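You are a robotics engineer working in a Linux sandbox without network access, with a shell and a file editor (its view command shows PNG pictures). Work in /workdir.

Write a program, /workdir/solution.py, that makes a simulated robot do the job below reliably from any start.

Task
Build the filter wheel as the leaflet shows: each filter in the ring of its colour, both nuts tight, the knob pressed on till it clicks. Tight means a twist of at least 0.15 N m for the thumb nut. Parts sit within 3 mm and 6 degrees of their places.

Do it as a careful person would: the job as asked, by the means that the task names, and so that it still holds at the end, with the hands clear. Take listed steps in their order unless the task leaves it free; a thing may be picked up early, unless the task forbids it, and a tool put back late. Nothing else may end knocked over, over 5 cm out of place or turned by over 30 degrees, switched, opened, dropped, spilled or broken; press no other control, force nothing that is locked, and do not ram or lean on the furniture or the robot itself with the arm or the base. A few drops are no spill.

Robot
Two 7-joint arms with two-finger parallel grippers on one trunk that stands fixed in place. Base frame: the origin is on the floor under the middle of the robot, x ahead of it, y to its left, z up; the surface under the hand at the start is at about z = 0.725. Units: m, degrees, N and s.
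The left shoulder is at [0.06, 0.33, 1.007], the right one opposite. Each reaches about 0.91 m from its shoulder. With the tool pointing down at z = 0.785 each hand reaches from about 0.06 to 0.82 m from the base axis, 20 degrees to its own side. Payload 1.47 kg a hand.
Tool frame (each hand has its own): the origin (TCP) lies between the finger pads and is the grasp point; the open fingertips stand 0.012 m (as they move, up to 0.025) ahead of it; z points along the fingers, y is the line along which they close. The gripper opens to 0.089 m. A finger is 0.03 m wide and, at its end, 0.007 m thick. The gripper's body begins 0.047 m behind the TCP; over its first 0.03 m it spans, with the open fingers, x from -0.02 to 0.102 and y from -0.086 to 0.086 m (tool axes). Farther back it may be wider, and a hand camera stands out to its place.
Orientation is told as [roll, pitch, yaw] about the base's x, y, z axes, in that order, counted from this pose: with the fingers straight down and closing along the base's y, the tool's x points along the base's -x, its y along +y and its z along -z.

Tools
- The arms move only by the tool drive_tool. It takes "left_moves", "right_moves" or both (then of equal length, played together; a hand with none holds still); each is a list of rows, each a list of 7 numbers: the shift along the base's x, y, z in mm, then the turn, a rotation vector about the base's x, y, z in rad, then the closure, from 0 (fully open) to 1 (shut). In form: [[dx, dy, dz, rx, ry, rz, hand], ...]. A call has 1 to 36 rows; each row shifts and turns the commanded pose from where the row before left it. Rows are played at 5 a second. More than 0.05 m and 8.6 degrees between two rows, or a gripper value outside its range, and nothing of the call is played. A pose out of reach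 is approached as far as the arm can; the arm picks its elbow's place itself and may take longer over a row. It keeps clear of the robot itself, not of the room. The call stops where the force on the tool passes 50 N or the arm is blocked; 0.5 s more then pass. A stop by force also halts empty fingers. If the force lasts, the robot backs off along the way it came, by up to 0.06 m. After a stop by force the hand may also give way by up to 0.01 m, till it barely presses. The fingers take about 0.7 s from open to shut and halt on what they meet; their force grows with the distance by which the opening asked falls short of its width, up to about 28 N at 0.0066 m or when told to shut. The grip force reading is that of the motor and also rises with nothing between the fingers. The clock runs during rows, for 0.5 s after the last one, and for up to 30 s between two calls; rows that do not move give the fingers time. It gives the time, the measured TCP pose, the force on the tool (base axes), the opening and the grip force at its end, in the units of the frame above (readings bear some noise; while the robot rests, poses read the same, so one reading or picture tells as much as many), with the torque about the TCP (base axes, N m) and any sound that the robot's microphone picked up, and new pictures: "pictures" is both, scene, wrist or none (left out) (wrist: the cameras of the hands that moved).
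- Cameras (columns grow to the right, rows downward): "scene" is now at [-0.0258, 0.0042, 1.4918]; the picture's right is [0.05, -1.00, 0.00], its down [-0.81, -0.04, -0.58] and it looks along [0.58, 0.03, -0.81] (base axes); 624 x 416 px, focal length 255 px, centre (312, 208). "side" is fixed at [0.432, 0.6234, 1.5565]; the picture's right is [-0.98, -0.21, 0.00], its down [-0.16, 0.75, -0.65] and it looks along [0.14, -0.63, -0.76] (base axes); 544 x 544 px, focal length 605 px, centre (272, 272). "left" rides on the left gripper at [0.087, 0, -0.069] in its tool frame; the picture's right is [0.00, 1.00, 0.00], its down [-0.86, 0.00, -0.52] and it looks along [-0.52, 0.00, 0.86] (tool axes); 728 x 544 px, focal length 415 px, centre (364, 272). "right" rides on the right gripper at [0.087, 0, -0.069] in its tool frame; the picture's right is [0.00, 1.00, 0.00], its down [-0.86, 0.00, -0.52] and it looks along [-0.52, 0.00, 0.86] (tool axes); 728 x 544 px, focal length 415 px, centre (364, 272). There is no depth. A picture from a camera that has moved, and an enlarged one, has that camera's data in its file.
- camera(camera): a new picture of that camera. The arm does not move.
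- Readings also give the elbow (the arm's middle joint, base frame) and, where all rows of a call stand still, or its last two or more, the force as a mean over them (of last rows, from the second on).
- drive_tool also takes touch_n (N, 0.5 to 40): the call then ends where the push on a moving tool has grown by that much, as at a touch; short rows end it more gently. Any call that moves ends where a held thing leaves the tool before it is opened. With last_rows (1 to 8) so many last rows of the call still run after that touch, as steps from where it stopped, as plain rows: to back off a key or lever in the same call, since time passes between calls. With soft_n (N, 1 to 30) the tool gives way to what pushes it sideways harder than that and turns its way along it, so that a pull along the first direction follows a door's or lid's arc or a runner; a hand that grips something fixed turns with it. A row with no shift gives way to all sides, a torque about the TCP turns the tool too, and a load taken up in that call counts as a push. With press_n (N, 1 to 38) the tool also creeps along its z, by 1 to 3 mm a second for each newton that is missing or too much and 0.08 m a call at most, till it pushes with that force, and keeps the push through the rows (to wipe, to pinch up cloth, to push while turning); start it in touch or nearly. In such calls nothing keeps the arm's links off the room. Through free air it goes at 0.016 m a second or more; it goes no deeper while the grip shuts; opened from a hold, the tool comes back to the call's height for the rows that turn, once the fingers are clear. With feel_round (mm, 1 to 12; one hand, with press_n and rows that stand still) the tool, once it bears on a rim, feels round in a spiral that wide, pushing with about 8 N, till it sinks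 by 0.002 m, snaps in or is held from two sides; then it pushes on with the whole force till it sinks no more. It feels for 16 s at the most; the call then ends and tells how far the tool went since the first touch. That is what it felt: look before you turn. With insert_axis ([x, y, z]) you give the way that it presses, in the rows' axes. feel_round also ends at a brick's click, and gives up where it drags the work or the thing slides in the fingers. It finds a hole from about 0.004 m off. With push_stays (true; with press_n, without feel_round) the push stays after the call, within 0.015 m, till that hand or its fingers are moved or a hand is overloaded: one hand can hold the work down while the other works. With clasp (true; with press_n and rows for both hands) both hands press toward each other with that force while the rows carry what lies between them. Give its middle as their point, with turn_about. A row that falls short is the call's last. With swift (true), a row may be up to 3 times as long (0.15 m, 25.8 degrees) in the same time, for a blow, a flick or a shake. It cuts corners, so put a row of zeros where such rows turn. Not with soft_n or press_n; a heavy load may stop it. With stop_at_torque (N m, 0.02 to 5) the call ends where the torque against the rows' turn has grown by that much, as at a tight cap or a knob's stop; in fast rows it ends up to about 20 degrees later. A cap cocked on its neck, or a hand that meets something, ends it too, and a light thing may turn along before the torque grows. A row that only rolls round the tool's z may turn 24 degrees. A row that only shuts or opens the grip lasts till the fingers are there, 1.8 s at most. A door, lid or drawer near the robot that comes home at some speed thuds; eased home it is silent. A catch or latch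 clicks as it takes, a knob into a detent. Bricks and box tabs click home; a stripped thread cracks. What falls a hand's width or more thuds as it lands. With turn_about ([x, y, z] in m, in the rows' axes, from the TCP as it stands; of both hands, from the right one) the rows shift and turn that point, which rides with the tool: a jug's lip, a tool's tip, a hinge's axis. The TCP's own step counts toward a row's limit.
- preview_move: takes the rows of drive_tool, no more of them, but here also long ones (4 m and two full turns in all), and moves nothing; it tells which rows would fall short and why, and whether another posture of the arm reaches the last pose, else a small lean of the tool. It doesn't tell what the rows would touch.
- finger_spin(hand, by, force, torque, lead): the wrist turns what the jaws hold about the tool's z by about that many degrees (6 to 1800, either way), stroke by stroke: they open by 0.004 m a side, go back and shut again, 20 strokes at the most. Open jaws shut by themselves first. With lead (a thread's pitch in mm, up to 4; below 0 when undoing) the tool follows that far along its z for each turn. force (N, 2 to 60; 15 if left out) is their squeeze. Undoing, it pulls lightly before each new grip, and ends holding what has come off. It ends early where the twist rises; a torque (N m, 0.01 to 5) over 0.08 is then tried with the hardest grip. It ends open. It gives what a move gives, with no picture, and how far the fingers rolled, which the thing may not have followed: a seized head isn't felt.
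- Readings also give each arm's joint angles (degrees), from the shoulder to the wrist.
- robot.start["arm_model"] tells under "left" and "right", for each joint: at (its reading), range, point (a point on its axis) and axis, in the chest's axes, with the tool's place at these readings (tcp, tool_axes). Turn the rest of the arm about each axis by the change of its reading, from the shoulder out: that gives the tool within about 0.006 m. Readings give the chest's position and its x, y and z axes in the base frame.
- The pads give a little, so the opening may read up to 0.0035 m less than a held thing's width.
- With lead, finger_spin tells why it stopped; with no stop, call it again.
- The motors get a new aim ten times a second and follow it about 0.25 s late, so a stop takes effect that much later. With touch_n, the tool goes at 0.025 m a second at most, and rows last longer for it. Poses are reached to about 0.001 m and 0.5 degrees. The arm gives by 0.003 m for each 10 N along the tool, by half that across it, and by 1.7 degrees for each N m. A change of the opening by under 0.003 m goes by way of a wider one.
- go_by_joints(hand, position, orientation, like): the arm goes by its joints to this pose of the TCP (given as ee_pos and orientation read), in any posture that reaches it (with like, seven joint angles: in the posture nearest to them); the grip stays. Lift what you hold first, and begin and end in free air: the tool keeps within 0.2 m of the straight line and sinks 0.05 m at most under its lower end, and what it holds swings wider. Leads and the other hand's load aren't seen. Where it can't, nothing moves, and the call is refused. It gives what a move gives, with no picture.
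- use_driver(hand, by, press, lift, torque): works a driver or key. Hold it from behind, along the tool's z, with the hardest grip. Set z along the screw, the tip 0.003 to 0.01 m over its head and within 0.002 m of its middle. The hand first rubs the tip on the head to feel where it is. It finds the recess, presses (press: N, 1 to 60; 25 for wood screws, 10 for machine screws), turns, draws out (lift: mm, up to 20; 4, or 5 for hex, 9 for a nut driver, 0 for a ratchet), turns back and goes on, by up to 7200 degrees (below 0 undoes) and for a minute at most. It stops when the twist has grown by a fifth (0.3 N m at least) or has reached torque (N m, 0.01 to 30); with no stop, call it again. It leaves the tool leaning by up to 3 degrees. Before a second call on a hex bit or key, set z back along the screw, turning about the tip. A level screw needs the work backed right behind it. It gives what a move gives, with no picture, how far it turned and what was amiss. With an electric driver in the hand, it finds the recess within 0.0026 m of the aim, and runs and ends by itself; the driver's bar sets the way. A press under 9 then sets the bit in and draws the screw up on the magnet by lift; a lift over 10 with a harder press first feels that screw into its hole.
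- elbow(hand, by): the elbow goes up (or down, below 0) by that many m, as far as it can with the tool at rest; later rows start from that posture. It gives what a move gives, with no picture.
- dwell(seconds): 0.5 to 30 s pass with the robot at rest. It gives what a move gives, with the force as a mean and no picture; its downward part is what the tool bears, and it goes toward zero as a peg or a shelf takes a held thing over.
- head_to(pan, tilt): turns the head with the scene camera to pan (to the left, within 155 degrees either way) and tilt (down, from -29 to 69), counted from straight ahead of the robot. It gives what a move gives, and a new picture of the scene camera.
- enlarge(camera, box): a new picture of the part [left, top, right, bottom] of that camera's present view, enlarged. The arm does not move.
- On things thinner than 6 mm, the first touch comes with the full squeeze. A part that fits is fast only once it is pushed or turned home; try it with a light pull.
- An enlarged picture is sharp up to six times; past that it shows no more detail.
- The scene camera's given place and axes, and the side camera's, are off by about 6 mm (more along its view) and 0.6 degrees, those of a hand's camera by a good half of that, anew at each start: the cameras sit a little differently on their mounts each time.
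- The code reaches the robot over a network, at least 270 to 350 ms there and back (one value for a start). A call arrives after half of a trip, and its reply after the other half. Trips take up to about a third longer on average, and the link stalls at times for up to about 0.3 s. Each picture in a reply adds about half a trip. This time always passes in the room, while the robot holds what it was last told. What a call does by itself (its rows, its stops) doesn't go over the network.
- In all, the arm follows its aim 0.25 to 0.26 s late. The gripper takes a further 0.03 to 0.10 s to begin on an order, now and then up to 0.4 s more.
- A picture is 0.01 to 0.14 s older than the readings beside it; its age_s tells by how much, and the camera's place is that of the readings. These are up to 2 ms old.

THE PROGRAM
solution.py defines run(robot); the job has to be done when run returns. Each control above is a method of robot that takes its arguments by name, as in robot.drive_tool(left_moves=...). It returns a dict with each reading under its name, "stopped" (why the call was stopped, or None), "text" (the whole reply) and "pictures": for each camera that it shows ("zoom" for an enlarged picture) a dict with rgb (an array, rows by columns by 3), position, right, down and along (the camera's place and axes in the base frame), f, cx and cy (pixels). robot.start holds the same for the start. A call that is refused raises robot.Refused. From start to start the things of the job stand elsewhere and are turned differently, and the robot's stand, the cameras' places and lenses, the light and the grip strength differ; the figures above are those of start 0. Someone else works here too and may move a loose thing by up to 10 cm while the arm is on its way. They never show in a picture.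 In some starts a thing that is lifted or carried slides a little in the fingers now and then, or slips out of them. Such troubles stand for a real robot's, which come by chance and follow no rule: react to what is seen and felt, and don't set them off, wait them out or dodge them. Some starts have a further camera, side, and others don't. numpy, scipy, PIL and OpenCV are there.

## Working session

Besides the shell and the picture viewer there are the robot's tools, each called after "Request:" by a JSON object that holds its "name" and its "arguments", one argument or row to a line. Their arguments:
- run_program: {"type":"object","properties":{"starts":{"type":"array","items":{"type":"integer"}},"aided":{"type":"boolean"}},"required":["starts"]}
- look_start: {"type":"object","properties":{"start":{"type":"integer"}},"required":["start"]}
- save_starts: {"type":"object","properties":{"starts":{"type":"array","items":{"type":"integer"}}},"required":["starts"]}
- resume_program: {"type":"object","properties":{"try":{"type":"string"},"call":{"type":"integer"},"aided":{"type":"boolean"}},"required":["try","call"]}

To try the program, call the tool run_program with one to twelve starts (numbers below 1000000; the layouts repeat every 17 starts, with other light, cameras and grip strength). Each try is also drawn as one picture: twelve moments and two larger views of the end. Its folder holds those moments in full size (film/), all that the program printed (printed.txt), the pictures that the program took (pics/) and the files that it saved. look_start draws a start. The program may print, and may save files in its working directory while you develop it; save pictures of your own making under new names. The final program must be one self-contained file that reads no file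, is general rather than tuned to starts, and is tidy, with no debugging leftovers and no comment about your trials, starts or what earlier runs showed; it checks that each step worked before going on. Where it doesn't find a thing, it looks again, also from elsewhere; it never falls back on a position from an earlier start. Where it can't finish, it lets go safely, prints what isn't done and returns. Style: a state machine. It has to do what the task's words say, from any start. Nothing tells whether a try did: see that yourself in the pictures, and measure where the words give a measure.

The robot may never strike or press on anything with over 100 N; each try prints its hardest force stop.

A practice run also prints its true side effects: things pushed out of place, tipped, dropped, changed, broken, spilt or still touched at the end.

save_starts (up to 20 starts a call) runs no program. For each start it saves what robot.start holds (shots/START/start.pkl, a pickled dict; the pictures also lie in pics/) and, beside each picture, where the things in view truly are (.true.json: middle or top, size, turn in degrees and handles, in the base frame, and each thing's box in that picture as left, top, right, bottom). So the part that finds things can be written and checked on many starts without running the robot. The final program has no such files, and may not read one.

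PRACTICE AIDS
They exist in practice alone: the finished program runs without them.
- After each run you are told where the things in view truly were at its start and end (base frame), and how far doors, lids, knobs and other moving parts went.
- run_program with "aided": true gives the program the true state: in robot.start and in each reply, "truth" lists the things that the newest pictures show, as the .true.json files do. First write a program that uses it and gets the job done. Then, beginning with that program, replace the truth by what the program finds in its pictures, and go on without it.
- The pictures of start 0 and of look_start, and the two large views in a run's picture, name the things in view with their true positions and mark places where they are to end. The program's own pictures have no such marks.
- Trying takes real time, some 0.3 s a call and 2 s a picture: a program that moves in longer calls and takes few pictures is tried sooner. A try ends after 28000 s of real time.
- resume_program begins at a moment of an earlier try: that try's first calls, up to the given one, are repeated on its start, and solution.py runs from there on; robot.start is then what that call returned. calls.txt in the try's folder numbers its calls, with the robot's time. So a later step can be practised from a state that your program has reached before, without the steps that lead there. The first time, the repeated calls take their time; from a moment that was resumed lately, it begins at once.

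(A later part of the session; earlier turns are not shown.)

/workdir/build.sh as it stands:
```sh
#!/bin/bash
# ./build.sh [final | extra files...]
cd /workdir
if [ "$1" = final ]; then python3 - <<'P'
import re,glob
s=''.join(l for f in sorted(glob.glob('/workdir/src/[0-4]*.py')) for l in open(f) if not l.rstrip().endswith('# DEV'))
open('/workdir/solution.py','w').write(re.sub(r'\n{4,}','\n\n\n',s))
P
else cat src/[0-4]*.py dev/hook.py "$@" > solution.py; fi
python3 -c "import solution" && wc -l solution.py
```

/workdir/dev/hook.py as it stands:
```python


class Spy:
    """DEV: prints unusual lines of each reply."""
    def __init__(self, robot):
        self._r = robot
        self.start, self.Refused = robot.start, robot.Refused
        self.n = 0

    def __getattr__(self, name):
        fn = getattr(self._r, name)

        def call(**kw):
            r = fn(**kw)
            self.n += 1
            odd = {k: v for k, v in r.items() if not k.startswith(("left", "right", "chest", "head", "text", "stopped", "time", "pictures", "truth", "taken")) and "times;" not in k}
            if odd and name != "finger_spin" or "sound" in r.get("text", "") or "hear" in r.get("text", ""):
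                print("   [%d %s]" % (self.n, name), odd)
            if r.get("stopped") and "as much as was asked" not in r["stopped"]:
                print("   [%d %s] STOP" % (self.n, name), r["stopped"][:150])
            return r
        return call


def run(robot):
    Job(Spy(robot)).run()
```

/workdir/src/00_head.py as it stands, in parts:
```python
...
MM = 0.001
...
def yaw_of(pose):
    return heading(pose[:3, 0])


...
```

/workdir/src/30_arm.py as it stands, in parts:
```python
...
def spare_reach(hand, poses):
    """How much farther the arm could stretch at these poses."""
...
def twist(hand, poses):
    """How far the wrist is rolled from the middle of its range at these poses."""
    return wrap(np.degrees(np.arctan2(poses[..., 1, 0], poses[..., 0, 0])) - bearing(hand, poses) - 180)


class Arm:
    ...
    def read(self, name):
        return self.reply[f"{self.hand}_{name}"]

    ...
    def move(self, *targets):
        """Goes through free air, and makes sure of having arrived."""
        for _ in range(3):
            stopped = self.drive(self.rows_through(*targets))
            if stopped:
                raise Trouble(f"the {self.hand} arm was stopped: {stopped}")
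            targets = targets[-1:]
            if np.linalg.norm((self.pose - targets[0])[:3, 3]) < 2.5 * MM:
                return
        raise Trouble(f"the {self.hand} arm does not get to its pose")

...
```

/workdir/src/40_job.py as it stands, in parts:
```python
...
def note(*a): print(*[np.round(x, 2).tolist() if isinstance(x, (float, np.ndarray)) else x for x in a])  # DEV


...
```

```bash
cd /workdir; cat w/mont.py; ls runs/018_start2/pics | sed -n '150,200p' | grep png | tr '\n' ' '; echo; grep -n "" runs/018_start2/calls.txt | sed -n '168,192p' | tr '\n' ';'; grep -h "slid" runs/018_start*/printed.txt | awk '{print $4,$5,$6}' | tr -d '[],' | awk '{d=sqrt($1*$1+$2*$2); if (d>0.9) print d}' | tr '\n' ' '; grep -h "insert [1-4]\|RECOVER\|^[a-z]*: " runs/018_start[134]*/printed.txt | cut -c1-170; grep -h "^[a-z]*: \|RECOVER\|STOP" runs/018_start[26]*/printed.txt | cut -c1-170
```

```text
import sys
from PIL import Image, ImageDraw
out=sys.argv[1]; cols=int(sys.argv[2]); sc=float(sys.argv[3]); fs=sys.argv[4:]
ims=[Image.open(f).convert('RGB') for f in fs]
w=int(max(i.width for i in ims)*sc); h=int(max(i.height for i in ims)*sc)
M=Image.new('RGB',(w*cols,h*((len(ims)+cols-1)//cols)))
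for k,(f,i) in enumerate(zip(fs,ims)):
    i=i.resize((int(i.width*sc),int(i.height*sc)),Image.LANCZOS)
    ImageDraw.Draw(i).text((3,3),'/'.join(f.split('/')[-3:])[-48:],fill=(255,255,0))
    M.paste(i,((k%cols)*w,(k//cols)*h))
M.save(out)
211_zoom.png 212_zoom.png 213_zoom.png 215_left.png 219_zoom.png 221_zoom.png 225_zoom.png 229_zoom.png 236_zoom.png 243_zoom.png 250_left.png 253_scene.png 254_zoom.png 255_zoom.png 256_zoom.png 257_zoom.png 258_zoom.png 259_zoom.png 260_scene.png 261_zoom.png 262_zoom.png 263_zoom.png 264_zoom.png 265_zoom.png 266_zoom.png 267_scene.png 
168:168 310.1 s drive_tool;169:169 310.4 s camera;170:170 313.4 s drive_tool;171:171 314.8 s drive_tool;172:172 315.1 s enlarge;173:173 318.4 s drive_tool;174:174 318.8 s camera;175:175 320.4 s drive_tool;176:176 324.5 s drive_tool;177:177 325.8 s head_to;178:178 326.5 s enlarge;179:179 326.9 s enlarge;180:180 327.4 s enlarge;181:181 327.9 s enlarge;182:182 328.4 s enlarge;183:183 328.8 s enlarge;184:184 340.4 s drive_tool;185:185 340.7 s camera;186:186 343.6 s drive_tool;187:187 345.0 s drive_tool;188:188 345.3 s enlarge;189:189 349.7 s drive_tool;190:190 350.0 s enlarge;191:191 352.0 s drive_tool;192:192 353.3 s drive_tool;1.22784 1.17745 1.33222 1.4418 1.32098 2.62191 3.58052 2.64189 1.78757 1.83636 survey: missing [] least 0.51224184
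 insert 1 slid [-0.01, 0.04, 0.0] 0.6301349 off [0.12, -0.42, 57.53] short -0.07 [-0.5, -0.3, 1.8]
 insert 1 slid [0.23, -0.32, -0.0] 0.56979513 off [-0.32, 0.16, 10.61] short -0.59 [0.5, 0.1, 0.8]
approach: the left arm does not get to its pose
RECOVER at [0.69, 0.04, 0.84] 39.1 [-0.4, -0.4, -0.4] 529.9
survey: missing [] least 0.516617
survey: missing [] least 0.5498705
approach: the left arm does not get to its pose
RECOVER at [0.39, -0.12, 0.85] 37.6 [-0.5, -0.8, -0.4] 168.5
survey: missing [] least 0.55150956
 insert 1 slid [-0.38, 0.46, -0.0] 0.5683867 off [-0.27, -0.95, 9.11] short 4.01 [-0.7, -0.3, 0.3]
 insert 2 slid [-0.37, 0.55, -0.0] 0.55973285 off [1.0, -0.05, 10.33] short -0.57 [-0.4, 0.0, 2.3]
insert: the right arm was stopped: stopped in row 7 (right hand): the held thing left the tool; the commanded pose is now the measured one
RECOVER at [0.43, 0.17, 0.87] 0.1 [2.8, -1.9, -0.1] 609.1
survey: missing [] least 0.5413638
survey: missing [] least 0.5092295
approach: the left arm does not get to its pose
RECOVER at [0.73, 0.09, 0.81] 38.7 [-0.1, -0.6, -0.8] 99.7
survey: missing [] least 0.49780077
 insert 1 slid [-0.16, 0.55, 0.0] 0.5352773 off [1.18, 0.19, 10.17] short -0.03 [-0.3, -1.2, 0.6]
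 insert 1 slid [0.08, -0.07, 0.0] 0.625504 off [0.19, -1.38, 9.37] short -0.93 [0.7, 0.2, 0.4]
survey: missing [] least 0.5151339
   [173 drive_tool] STOP stopped in row 11 (right hand): the held thing left the tool; the commanded pose is now the measured one
insert: the right arm was stopped: stopped in row 11 (right hand): the held thing left the tool; the commanded pose is now the measured one
RECOVER at [0.54, -0.09, 0.87] 0.1 [-0.8, 1.7, -0.6] 318.4
survey: missing [] least 0.5119494
insert: the yellow filter does not go into its seat
RECOVER at [0.62, -0.0, 0.79] 19.7 [0.2, -0.9, -0.7] 418.5
survey: missing [('filter', 'yellow')] least 0.5066684
plan: the yellow filter is not in sight
survey: missing [('filter', 'yellow')] least 0.51443505
plan: the yellow filter is not in sight
survey: missing [('filter', 'yellow')] least 0.51239264
plan: the yellow filter is not in sight
survey: missing [('filter', 'yellow')] least 0.5111652
plan: the yellow filter is not in sight
survey: missing [] least 0.49398398
approach: the white filter is not where it was
RECOVER at [0.48, -0.11, 0.79] 37.6 [0.4, 0.6, -0.1] 311.0
survey: missing [] least 0.5004609
   [211 drive_tool] STOP stopped in row 11 (left hand): the held thing left the tool; the commanded pose is now the measured one
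insert: the left arm was stopped: stopped in row 11 (left hand): the held thing left the tool; the commanded pose is now the measured one
RECOVER at [0.66, 0.06, 0.87] 0.3 [-1.1, -1.0, -1.5] 400.9
survey: missing [] least 0.49161613
insert: the yellow filter does not go into its seat
RECOVER at [0.66, 0.05, 0.79] 20.0 [-0.3, 0.0, 0.3] 500.6
survey: missing [('filter', 'yellow')] least 0.4958995
plan: the yellow filter is not in sight
survey: missing [('filter', 'yellow')] least 0.4942655
plan: the yellow filter is not in sight
survey: missing [('filter', 'yellow')] least 0.5029211
plan: the yellow filter is not in sight
survey: missing [('filter', 'yellow')] least 0.49189824
plan: the yellow filter is not in sight
```

```bash
cd /workdir; python3 w/mont.py w/m.png 3 0.62 runs/018_start2/pics/1{72_zoom,74_right,85_left,88_zoom}.png runs/018_start6/pics/{212_left,223_left}.png 2>&1 || ls runs/018_start2/pics runs/018_start6/pics | tr '\n' ' '
```

```text
Traceback (most recent call last):
  File "/workdir/w/mont.py", line 4, in <module>
    ims=[Image.open(f).convert('RGB') for f in fs]
         ~~~~~~~~~~^^^
FileNotFoundError: [Errno 2] No such file or directory: 'runs/018_start2/pics/172_zoom.png'
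runs/018_start2/pics: 000_left.json 000_left.png 000_right.json 000_right.png 000_scene.json 000_scene.png 000_side.json 000_side.png 005_scene.json 005_scene.png 006_zoom.json 006_zoom.png 007_zoom.json 007_zoom.png 008_zoom.json 008_zoom.png 009_zoom.json 009_zoom.png 010_zoom.json 010_zoom.png 011_zoom.json 011_zoom.png 015_left.json 015_left.png 017_left.json 017_left.png 021_left.json 021_left.png 024_left.json 024_left.png 028_left.json 028_left.png 030_left.json 030_left.png 035_right.json 035_right.png 037_right.json 037_right.png 040_right.json 040_right.png 042_right.json 042_right.png 045_right.json 045_right.png 047_right.json 047_right.png 051_scene.json 051_scene.png 052_zoom.json 052_zoom.png 053_zoom.json 053_zoom.png 054_zoom.json 054_zoom.png 055_zoom.json 055_zoom.png 056_zoom.json 056_zoom.png 057_zoom.json 057_zoom.png 061_left.json 061_left.png 065_zoom.json 065_zoom.png 067_zoom.json 067_zoom.png 074_left.json 074_left.png 078_left.json 078_left.png 081_left.json 081_left.png 084_left.json 084_left.png 088_left.json 088_left.png 094_right.json 094_right.png 098_zoom.json 098_zoom.png 100_zoom.json 100_zoom.png 105_right.json 105_right.png 111_left.json 111_left.png 114_zoom.json 114_zoom.png 118_zoom.json 118_zoom.png 122_zoom.json 122_zoom.png 128_left.json 128_left.png 132_right.json 132_right.png 135_zoom.json 135_zoom.png 137_zoom.json 137_zoom.png 143_right.json 143_right.png 145_right.json 145_right.png 148_zoom.json 148_zoom.png 151_zoom.json 151_zoom.png 155_right.json 155_right.png 157_right.json 157_right.png 161_zoom.json 161_zoom.png 163_zoom.json 163_zoom.png 169_right.json 169_right.png 172_right.json 172_right.png 175_zoom.json 175_zoom.png 178_zoom.json 178_zoom.png 182_right.json 182_right.png 185_right.json 185_right.png 189_zoom.json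 189_zoom.png 191_zoom.json 191_zoom.png 195_right.json 195_right.png 198_right.json 198_right.png 202_zoom.json 202_zoom.png 204_right.json 204_right.png 207_scene.json 207_scene.png 208_zoom.json 208_zoom.png 209_zoom.json 209_zoom.png 210_zoom.json 210_zoom.png 211_zoom.json 211_zoom.png 212_zoom.json 212_zoom.png 213_zoom.json 213_zoom.png 215_left.json 215_left.png 219_zoom.json 219_zoom.png 221_zoom.json 221_zoom.png 225_zoom.json 225_zoom.png 229_zoom.json 229_zoom.png 236_zoom.json 236_zoom.png 243_zoom.json 243_zoom.png 250_left.json 250_left.png 253_scene.json 253_scene.png 254_zoom.json 254_zoom.png 255_zoom.json 255_zoom.png 256_zoom.json 256_zoom.png 257_zoom.json 257_zoom.png 258_zoom.json 258_zoom.png 259_zoom.json 259_zoom.png 260_scene.json 260_scene.png 261_zoom.json 261_zoom.png 262_zoom.json 262_zoom.png 263_zoom.json 263_zoom.png 264_zoom.json 264_zoom.png 265_zoom.json 265_zoom.png 266_zoom.json 266_zoom.png 267_scene.json 267_scene.png 268_zoom.json 268_zoom.png 269_zoom.json 269_zoom.png 270_zoom.json 270_zoom.png 271_zoom.json 271_zoom.png 272_zoom.json 272_zoom.png 273_zoom.json 273_zoom.png 274_scene.json 274_scene.png 275_zoom.json 275_zoom.png 276_zoom.json 276_zoom.png 277_zoom.json 277_zoom.png 278_zoom.json 278_zoom.png 279_zoom.json 279_zoom.png 280_zoom.json 280_zoom.png  runs/018_start6/pics: 000_left.json 000_left.png 000_right.json 000_right.png 000_scene.json 000_scene.png 000_side.json 000_side.png 004_scene.json 004_scene.png 005_zoom.json 005_zoom.png 006_zoom.json 006_zoom.png 007_zoom.json 007_zoom.png 008_zoom.json 008_zoom.png 009_zoom.json 009_zoom.png 010_zoom.json 010_zoom.png 013_left.json 013_left.png 016_left.json 016_left.png 020_left.json 020_left.png 022_left.json 022_left.png 026_left.json 026_left.png 029_left.json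 029_left.png 036_right.json 036_right.png 039_right.json 039_right.png 042_right.json 042_right.png 045_right.json 045_right.png 049_right.json 049_right.png 051_right.json 051_right.png 055_scene.json 055_scene.png 056_zoom.json 056_zoom.png 057_zoom.json 057_zoom.png 058_zoom.json 058_zoom.png 059_zoom.json 059_zoom.png 060_zoom.json 060_zoom.png 061_zoom.json 061_zoom.png 064_left.json 064_left.png 067_zoom.json 067_zoom.png 071_zoom.json 071_zoom.png 076_left.json 076_left.png 079_left.json 079_left.png 082_left.json 082_left.png 085_left.json 085_left.png 092_left.json 092_left.png 096_left.json 096_left.png 102_right.json 102_right.png 106_zoom.json 106_zoom.png 110_zoom.json 110_zoom.png 116_right.json 116_right.png 120_right.json 120_right.png 123_zoom.json 123_zoom.png 127_zoom.json 127_zoom.png 132_right.json 132_right.png 135_right.json 135_right.png 139_zoom.json 139_zoom.png 143_zoom.json 143_zoom.png 147_right.json 147_right.png 150_right.json 150_right.png 154_zoom.json 154_zoom.png 157_zoom.json 157_zoom.png 161_right.json 161_right.png 164_right.json 164_right.png 168_zoom.json 168_zoom.png 179_left.json 179_left.png 182_zoom.json 182_zoom.png 185_zoom.json 185_zoom.png 191_left.json 191_left.png 193_left.json 193_left.png 194_left.json 194_left.png 198_scene.json 198_scene.png 199_zoom.json 199_zoom.png 200_zoom.json 200_zoom.png 201_zoom.json 201_zoom.png 202_zoom.json 202_zoom.png 203_zoom.json 203_zoom.png 204_zoom.json 204_zoom.png 207_right.json 207_right.png 211_zoom.json 211_zoom.png 213_zoom.json 213_zoom.png 218_right.json 218_right.png 222_right.json 222_right.png 225_zoom.json 225_zoom.png 228_zoom.json 228_zoom.png 232_right.json 232_right.png 238_left.json 238_left.png 241_zoom.json 241_zoom.png 243_left.json 243_left.png 247_scene.json 247_scene.png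 248_zoom.json 248_zoom.png 249_zoom.json 249_zoom.png 250_zoom.json 250_zoom.png 251_zoom.json 251_zoom.png 252_zoom.json 252_zoom.png 253_zoom.json 253_zoom.png 255_left.json 255_left.png 258_zoom.json 258_zoom.png 262_zoom.json 262_zoom.png 266_zoom.json 266_zoom.png 270_zoom.json 270_zoom.png 277_zoom.json 277_zoom.png 283_zoom.json 283_zoom.png 290_left.json 290_left.png 293_scene.json 293_scene.png 294_zoom.json 294_zoom.png 295_zoom.json 295_zoom.png 296_zoom.json 296_zoom.png 297_zoom.json 297_zoom.png 298_zoom.json 298_zoom.png 299_zoom.json 299_zoom.png 300_scene.json 300_scene.png 301_zoom.json 301_zoom.png 302_zoom.json 302_zoom.png 303_zoom.json 303_zoom.png 304_zoom.json 304_zoom.png 305_zoom.json 305_zoom.png 306_zoom.json 306_zoom.png 307_scene.json 307_scene.png 308_zoom.json 308_zoom.png 309_zoom.json 309_zoom.png 310_zoom.json 310_zoom.png 311_zoom.json 311_zoom.png 312_zoom.json 312_zoom.png 313_zoom.json 313_zoom.png 314_scene.json 314_scene.png 315_zoom.json 315_zoom.png 316_zoom.json 316_zoom.png 317_zoom.json 317_zoom.png 318_zoom.json 318_zoom.png 319_zoom.json 319_zoom.png 320_zoom.json 320_zoom.png 
```

```bash
cd /workdir; python3 w/mont.py w/m.png 3 0.62 runs/018_start2/pics/{202_zoom,204_right,215_left,219_zoom}.png runs/018_start6/pics/{243_left,255_left}.png
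```

```text
(no output)
```

View /workdir/w/m.png

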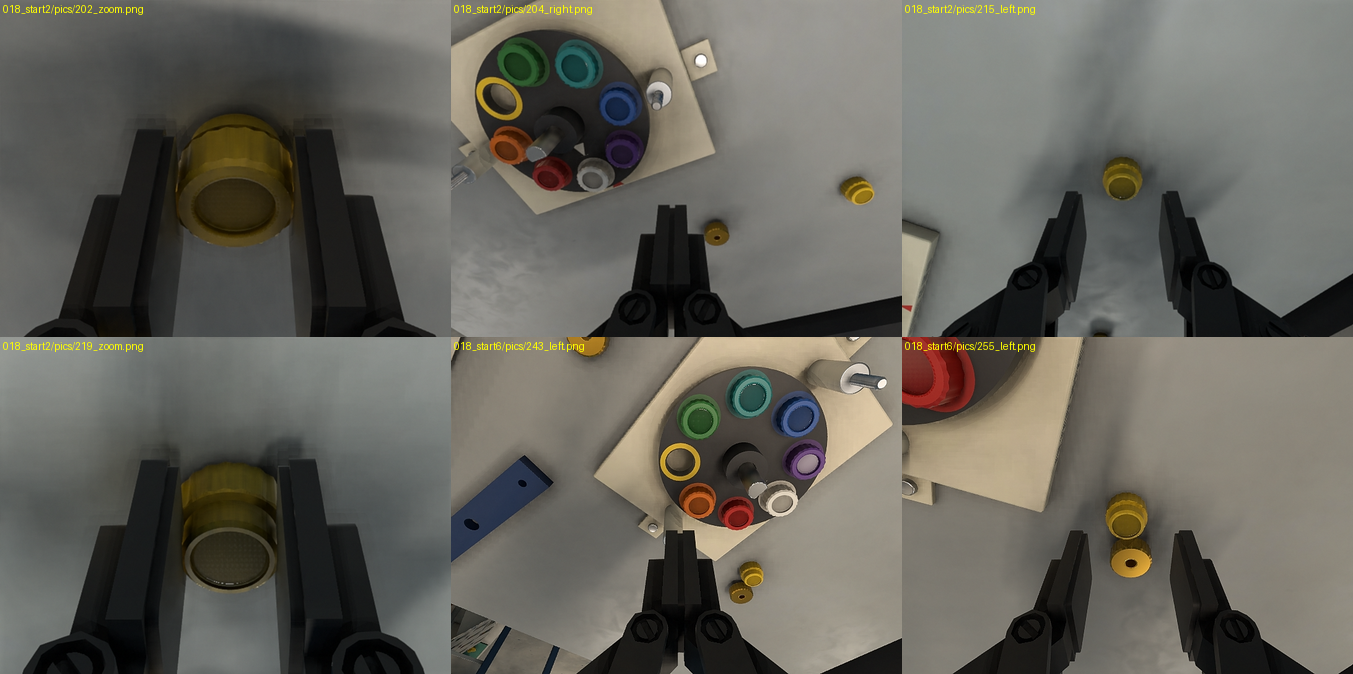

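```bash
cd /workdir; sed -n '58,72p' runs/018_start5/calls.txt | tr '\n' ';'; python3 - <<'P'
import pickle
s=pickle.load(open('shots/5/start.pkl','rb'))
for j in s['arm_model']['left']['joints'] if 'joints' in s['arm_model']['left'] else s['arm_model']['left']: print(j)
print(s['arm_model']['left'].keys() if isinstance(s['arm_model']['left'],dict) else '')
print([k for k in s])
P
```

```text
58 115.5 s drive_tool;59 115.9 s camera;60 122.5 s drive_tool;61 129.1 s drive_tool;62 129.4 s camera;63 132.2 s drive_tool;64 134.2 s drive_tool;65 134.5 s camera;66 138.3 s drive_tool;67 139.3 s drive_tool;68 140.4 s drive_tool;69 140.8 s camera;70 142.6 s drive_tool;71 148.4 s drive_tool;72 149.9 s head_to;at
range
point
axis
slides
tcp
tool_axes
dict_keys(['at', 'range', 'point', 'axis', 'slides', 'tcp', 'tool_axes'])
['stopped', 'text', 'time', 'left_ee_pos', 'left_orientation', 'left_force', 'left_wrist_torque', 'left_gripper_width', 'left_finger_force', 'left_joint angles', 'left_elbow', 'right_ee_pos', 'right_orientation', 'right_force', 'right_wrist_torque', 'right_gripper_width', 'right_finger_force', 'right_joint angles', 'right_elbow', 'chest position', 'chest axes', 'head pan, tilt', 'pictures', 'arm_model']
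```

```bash
cd /workdir; python3 - <<'P'
import pickle,numpy as np
s=pickle.load(open('shots/5/start.pkl','rb'))
m=s['arm_model']['left']
for k in m: print(k, m[k])
s=open('src/30_arm.py').read()
s=s.replace('''            targets = targets[-1:]
''','''            targets = targets[-1:]
            if np.linalg.norm((self.pose - targets[0])[:3, 3]) > 2.5 * MM: note("  MISS", (self.pose - targets[0])[:3, 3] / MM, targets[0][:3, 3], yaw_of(targets[0]), self.read("orientation"), self.read("joint angles"), spare_reach(self.hand, targets[0]) / MM, twist(self.hand, targets[0]), [l for l in self.reply["text"].split("\\n") if not l.startswith(("left_", "right_", "chest", "head", "time"))])  # DEV
''')
open('src/30_arm.py','w').write(s)
P
cat > dev/stop2.py <<'E'


STEPS = STEPS[:2]
MOST_TROUBLES = 0
E
./build.sh dev/stop2.py
```

```text
at [13.86, 2.99, 15.47, 103.08, -0.91, 73.97, -150.36]
range [[-175.0, 175.0], [-116.0, 118.0], [-175.0, 175.0], [-3.0, 181.0], [-175.0, 175.0], [-95.0, 178.0], [-175.0, 175.0]]
point [[0.06, 0.33, 0.0], [0.06, 0.33, 0.0], [0.0748, 0.3263, 0.2926], [0.1205, 0.3006, 0.29], [0.4261, 0.1287, 0.2703], [0.4261, 0.1287, 0.2703], [0.4924, 0.0913, 0.1734]]
axis [[0.0, 0.0, -1.0], [0.2396, 0.9709, 0.0], [-0.0507, 0.0125, -0.9986], [0.4896, 0.8719, -0.0139], [-0.8364, 0.4741, 0.275], [0.4934, 0.8698, 0.0013], [-0.0016, -0.0006, 1.0]]
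slides [False, False, False, False, False, False, False]
tcp [0.4926, 0.0914, 0.0236]
tool_axes [[-1.0, -0.0013, -0.0016], [-0.0013, 1.0, 0.0006], [0.0016, 0.0006, -1.0]]
1353 solution.py
```

Request:
{"name": "run_program", "arguments": {
  "starts": [5]
}}

```text
start 5: the program ran to its end; ended at 140 s after 68 calls; force stops 0; side effects: wheel disc is still touched; picture: runs/019_start5/film.png
truly, at the start (base frame, m): spacer bush middle [0.577, 0.095, 0.731], turned 132.0 degrees; filter disc middle [0.601, 0.211, 0.738], turned -70.0 degrees; purple filter middle [0.725, -0.399, 0.734], turned 107.0 degrees; blue filter middle [0.383, -0.334, 0.734], turned -6.0 degrees; teal filter middle [0.63, -0.353, 0.734], turned -90.0 degrees; green filter middle [0.719, -0.166, 0.734], turned 1.0 degrees; yellow filter middle [0.547, -0.31, 0.734], turned -52.0 degrees; orange filter middle [0.795, 0.166, 0.734], turned 162.0 degrees; red filter middle [0.64, -0.296, 0.734], turned 61.0 degrees; white filter middle [0.808, -0.295, 0.734], turned 69.0 degrees; bridge bar middle [0.735, 0.17, 0.73], turned -90.0 degrees; thumb nut middle [0.456, 0.19, 0.733], turned -117.0 degrees; thumb nut middle [0.5, 0.031, 0.733], turned -161.0 degrees; wheel knob middle [0.523, -0.141, 0.735], turned 48.0 degrees
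truly, at the end (base frame, m): spacer bush middle [0.635, -0.029, 0.743], turned 89.0 degrees; filter disc middle [0.251, 0.501, 1.025], turned -16.0 degrees; purple filter middle [0.725, -0.399, 0.734], turned 107.0 degrees; blue filter middle [0.383, -0.334, 0.734], turned -6.0 degrees; teal filter middle [0.63, -0.353, 0.734], turned -90.0 degrees; green filter middle [0.719, -0.166, 0.734], turned 1.0 degrees; yellow filter middle [0.547, -0.31, 0.734], turned -52.0 degrees; orange filter middle [0.795, 0.166, 0.734], turned 162.0 degrees; red filter middle [0.64, -0.296, 0.734], turned 61.0 degrees; white filter middle [0.808, -0.295, 0.734], turned 69.0 degrees; bridge bar middle [0.735, 0.17, 0.73], turned -90.0 degrees; thumb nut middle [0.456, 0.19, 0.733], turned -117.0 degrees; thumb nut middle [0.5, 0.031, 0.733], turned -161.0 degrees; wheel knob middle [0.523, -0.141, 0.735], turned 48.0 degrees; clamp washer middle [0.555, -0.475, 0.729], turned -90.0 degrees
ol's z of: [200.0, -220.0]"]
  MISS [-1.06, -0.34, -2.9] [0.65, 0.03, 0.86] 159.19 [0.4, 25.2, 159.4] [37.4, 30.2, -10.6, 104.2, 5.5, 21.1, 4.0] 154.03 6.3 ["left joints allow a turn about the tool's z of: [220.0, -200.0]"]
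left [-0.56, -0.43, -6.54] [-0.33, 0.07, -0.18] [634.88, -30.0, 737.34] 0.04 0.76
  MISS [0.64, 3.46, -0.6] [0.67, -0.07, 0.86] 117.42 [0.0, -0.1, 117.6] [20.5, 45.2, 3.9, 68.3, -2.9, 66.6, 86.9] 52.0 -85.37 ["right joints allow a turn about the tool's z of: [100.0, -280.0]"]
right [4.15, 0.98, 6.14] [-0.49, 0.43, -0.02] [636.02, -29.15, 736.22] -0.03 0.73
survey: missing [] least 0.8297821
== spacer bush right 0.41 tilt 0.0  75.6
 seen [2.52, -1.08] 0.84731865
 grip 23.8 [0.01, 0.66, -1.21] 0.5944092
 insert 0 slid [0.08, 0.02, 0.0] 0.57310355 off [2.07, 0.95, 69.72] short 0.12 [1.4, -2.5, 1.6]
 verify [-0.28, 0.45] -0.0 0.57797444
== filter disc left 0.08 tilt 0.0  46.3
  MISS [2.3, -0.1, 2.8] [0.25, -0.5, 1.05] 160.8 [-0.5, 0.3, 160.9] [-81.6, -51.0, 25.0, 138.6, 19.7, 89.9, -46.3] 308.49 22.62 ["right joints allow a turn about the tool's z of: [290.0, -250.0]"]
  MISS [0.5, 3.5, -1.7] [0.6, 0.21, 0.79] 159.5 [0.1, -0.2, 159.6] [137.2, -56.3, -112.3, 104.3, -59.0, 63.8, 26.8] 172.64 -8.35 ["left joints allow a turn about the tool's z of: [200.0, -170.0]"]
 seen [1.39, -3.28] 0.6933917
 grip 27.5 [0.88, -0.39, 0.27] 0.6294746
  MISS [-3.17, 14.96, 25.5] [0.64, -0.03, 0.84] 139.45 [-0.1, 0.2, 140.6] [175.6, -75.7, -93.4, 62.7, -76.0, 93.5, 18.9] 41.91 -8.45 ['left hand out of reach, approached as far as the arm can: row 11 (row 11: joint 1 at its end (1 is at the shoulder); short by 0.017 m and 1.0 degrees)', "left joints allow a turn about the tool's z of: [190.0, -150.0]"]
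  MISS [-2.27, 16.16, 22.6] [0.64, -0.03, 0.84] 139.45 [-0.1, 0.3, 140.9] [175.4, -75.9, -93.5, 62.9, -76.1, 93.1, 19.1] 41.91 -8.45 ['left hand out of reach, approached as far as the arm can: row 1 (row 1: joint 1 at its end (1 is at the shoulder); short by 0.028 m and 1.0 degrees)', "left joints allow a turn about the tool's z of: [190.0, -150.0]"]
  MISS [-1.07, 15.16, 20.1] [0.64, -0.03, 0.84] 139.45 [-0.1, 0.4, 140.9] [175.7, -76.2, -93.7, 62.5, -76.2, 92.8, 19.0] 41.91 -8.45 ['left hand out of reach, approached as far as the arm can: row 1 (row 1: joint 1 at its end (1 is at the shoulder); short by 0.025 m and 1.0 degrees)', "left joints allow a turn about the tool's z of: [190.0, -150.0]"]
insert: the left arm does not get to its pose
Not done: filter disc.
```

View /workdir/w/g_side_big.png

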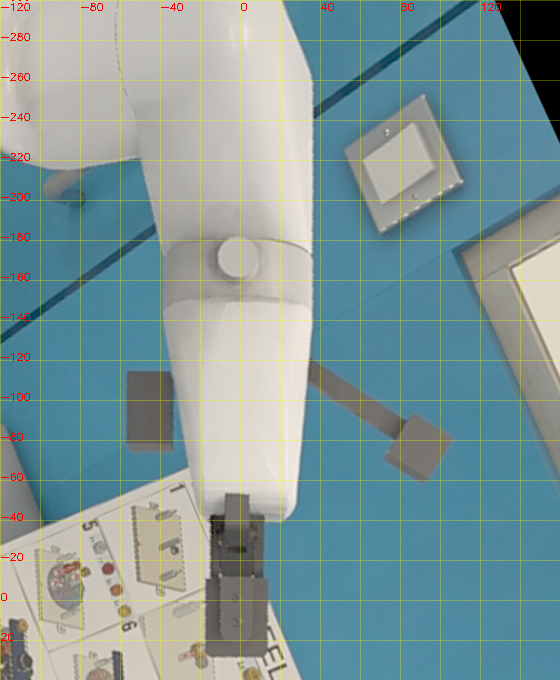

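```bash
cd /workdir; cat w/grip.py | head -40
```

```text
import pickle,numpy as np,cv2
from scipy.spatial.transform import Rotation as Rot
S=pickle.load(open('runs/006_start0/S.pkl','rb'))
D=np.diag([-1.,1,-1])
def rect(name,ax,a0,a1,z0,z1,res):
    p,rd=S[name]
    R=Rot.from_euler('xyz',rd['left_orientation'],degrees=True).as_matrix()@D
    t=np.array(rd['left_ee_pos'])
    a=np.arange(a0,a1,res); z=np.arange(z0,z1,res)
    A,Z=np.meshgrid(a,z)
    X=t+A[...,None]*R[:,ax]/1000+Z[...,None]*R[:,2]/1000-p['position']
    d=X@p['along']
    im=cv2.remap(p['rgb'],(p['cx']+p['f']*(X@p['right'])/d).astype('f'),(p['cy']+p['f']*(X@p['down'])/d).astype('f'),cv2.INTER_CUBIC)
    im=(255*(im/255.)**0.5).astype('uint8')
    st=10 if res<0.4 else 20
    for v in range(int(a0)//st*st,int(a1),st):
        x=int((v-a0)/res); im[:,max(x,0)]=im[:,max(x,0)]*0.7+np.array([255,255,0])*0.3; 
        if v%(2*st)==0: cv2.putText(im,str(v),(x,10),0,0.35,(255,0,0))
    for v in range(int(z0)//st*st,int(z1),st):
        y=int((v-z0)/res); im[max(y,0)]=im[max(y,0)]*0.7+np.array([255,255,0])*0.3; cv2.putText(im,str(v),(0,y),0,0.35,(255,0,0))
    cv2.imwrite(f'w/g_{name}.png',im[...,::-1])
for n in('front_0','front_0.5','front_0.72'): rect(n,1,-90,90,-90,40,0.25)
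rect('side_0.72',0,-50,130,-90,40,0.25)
rect('side_big',0,-120,160,-300,40,0.5); rect('front_big',1,-140,140,-300,40,0.5)
```

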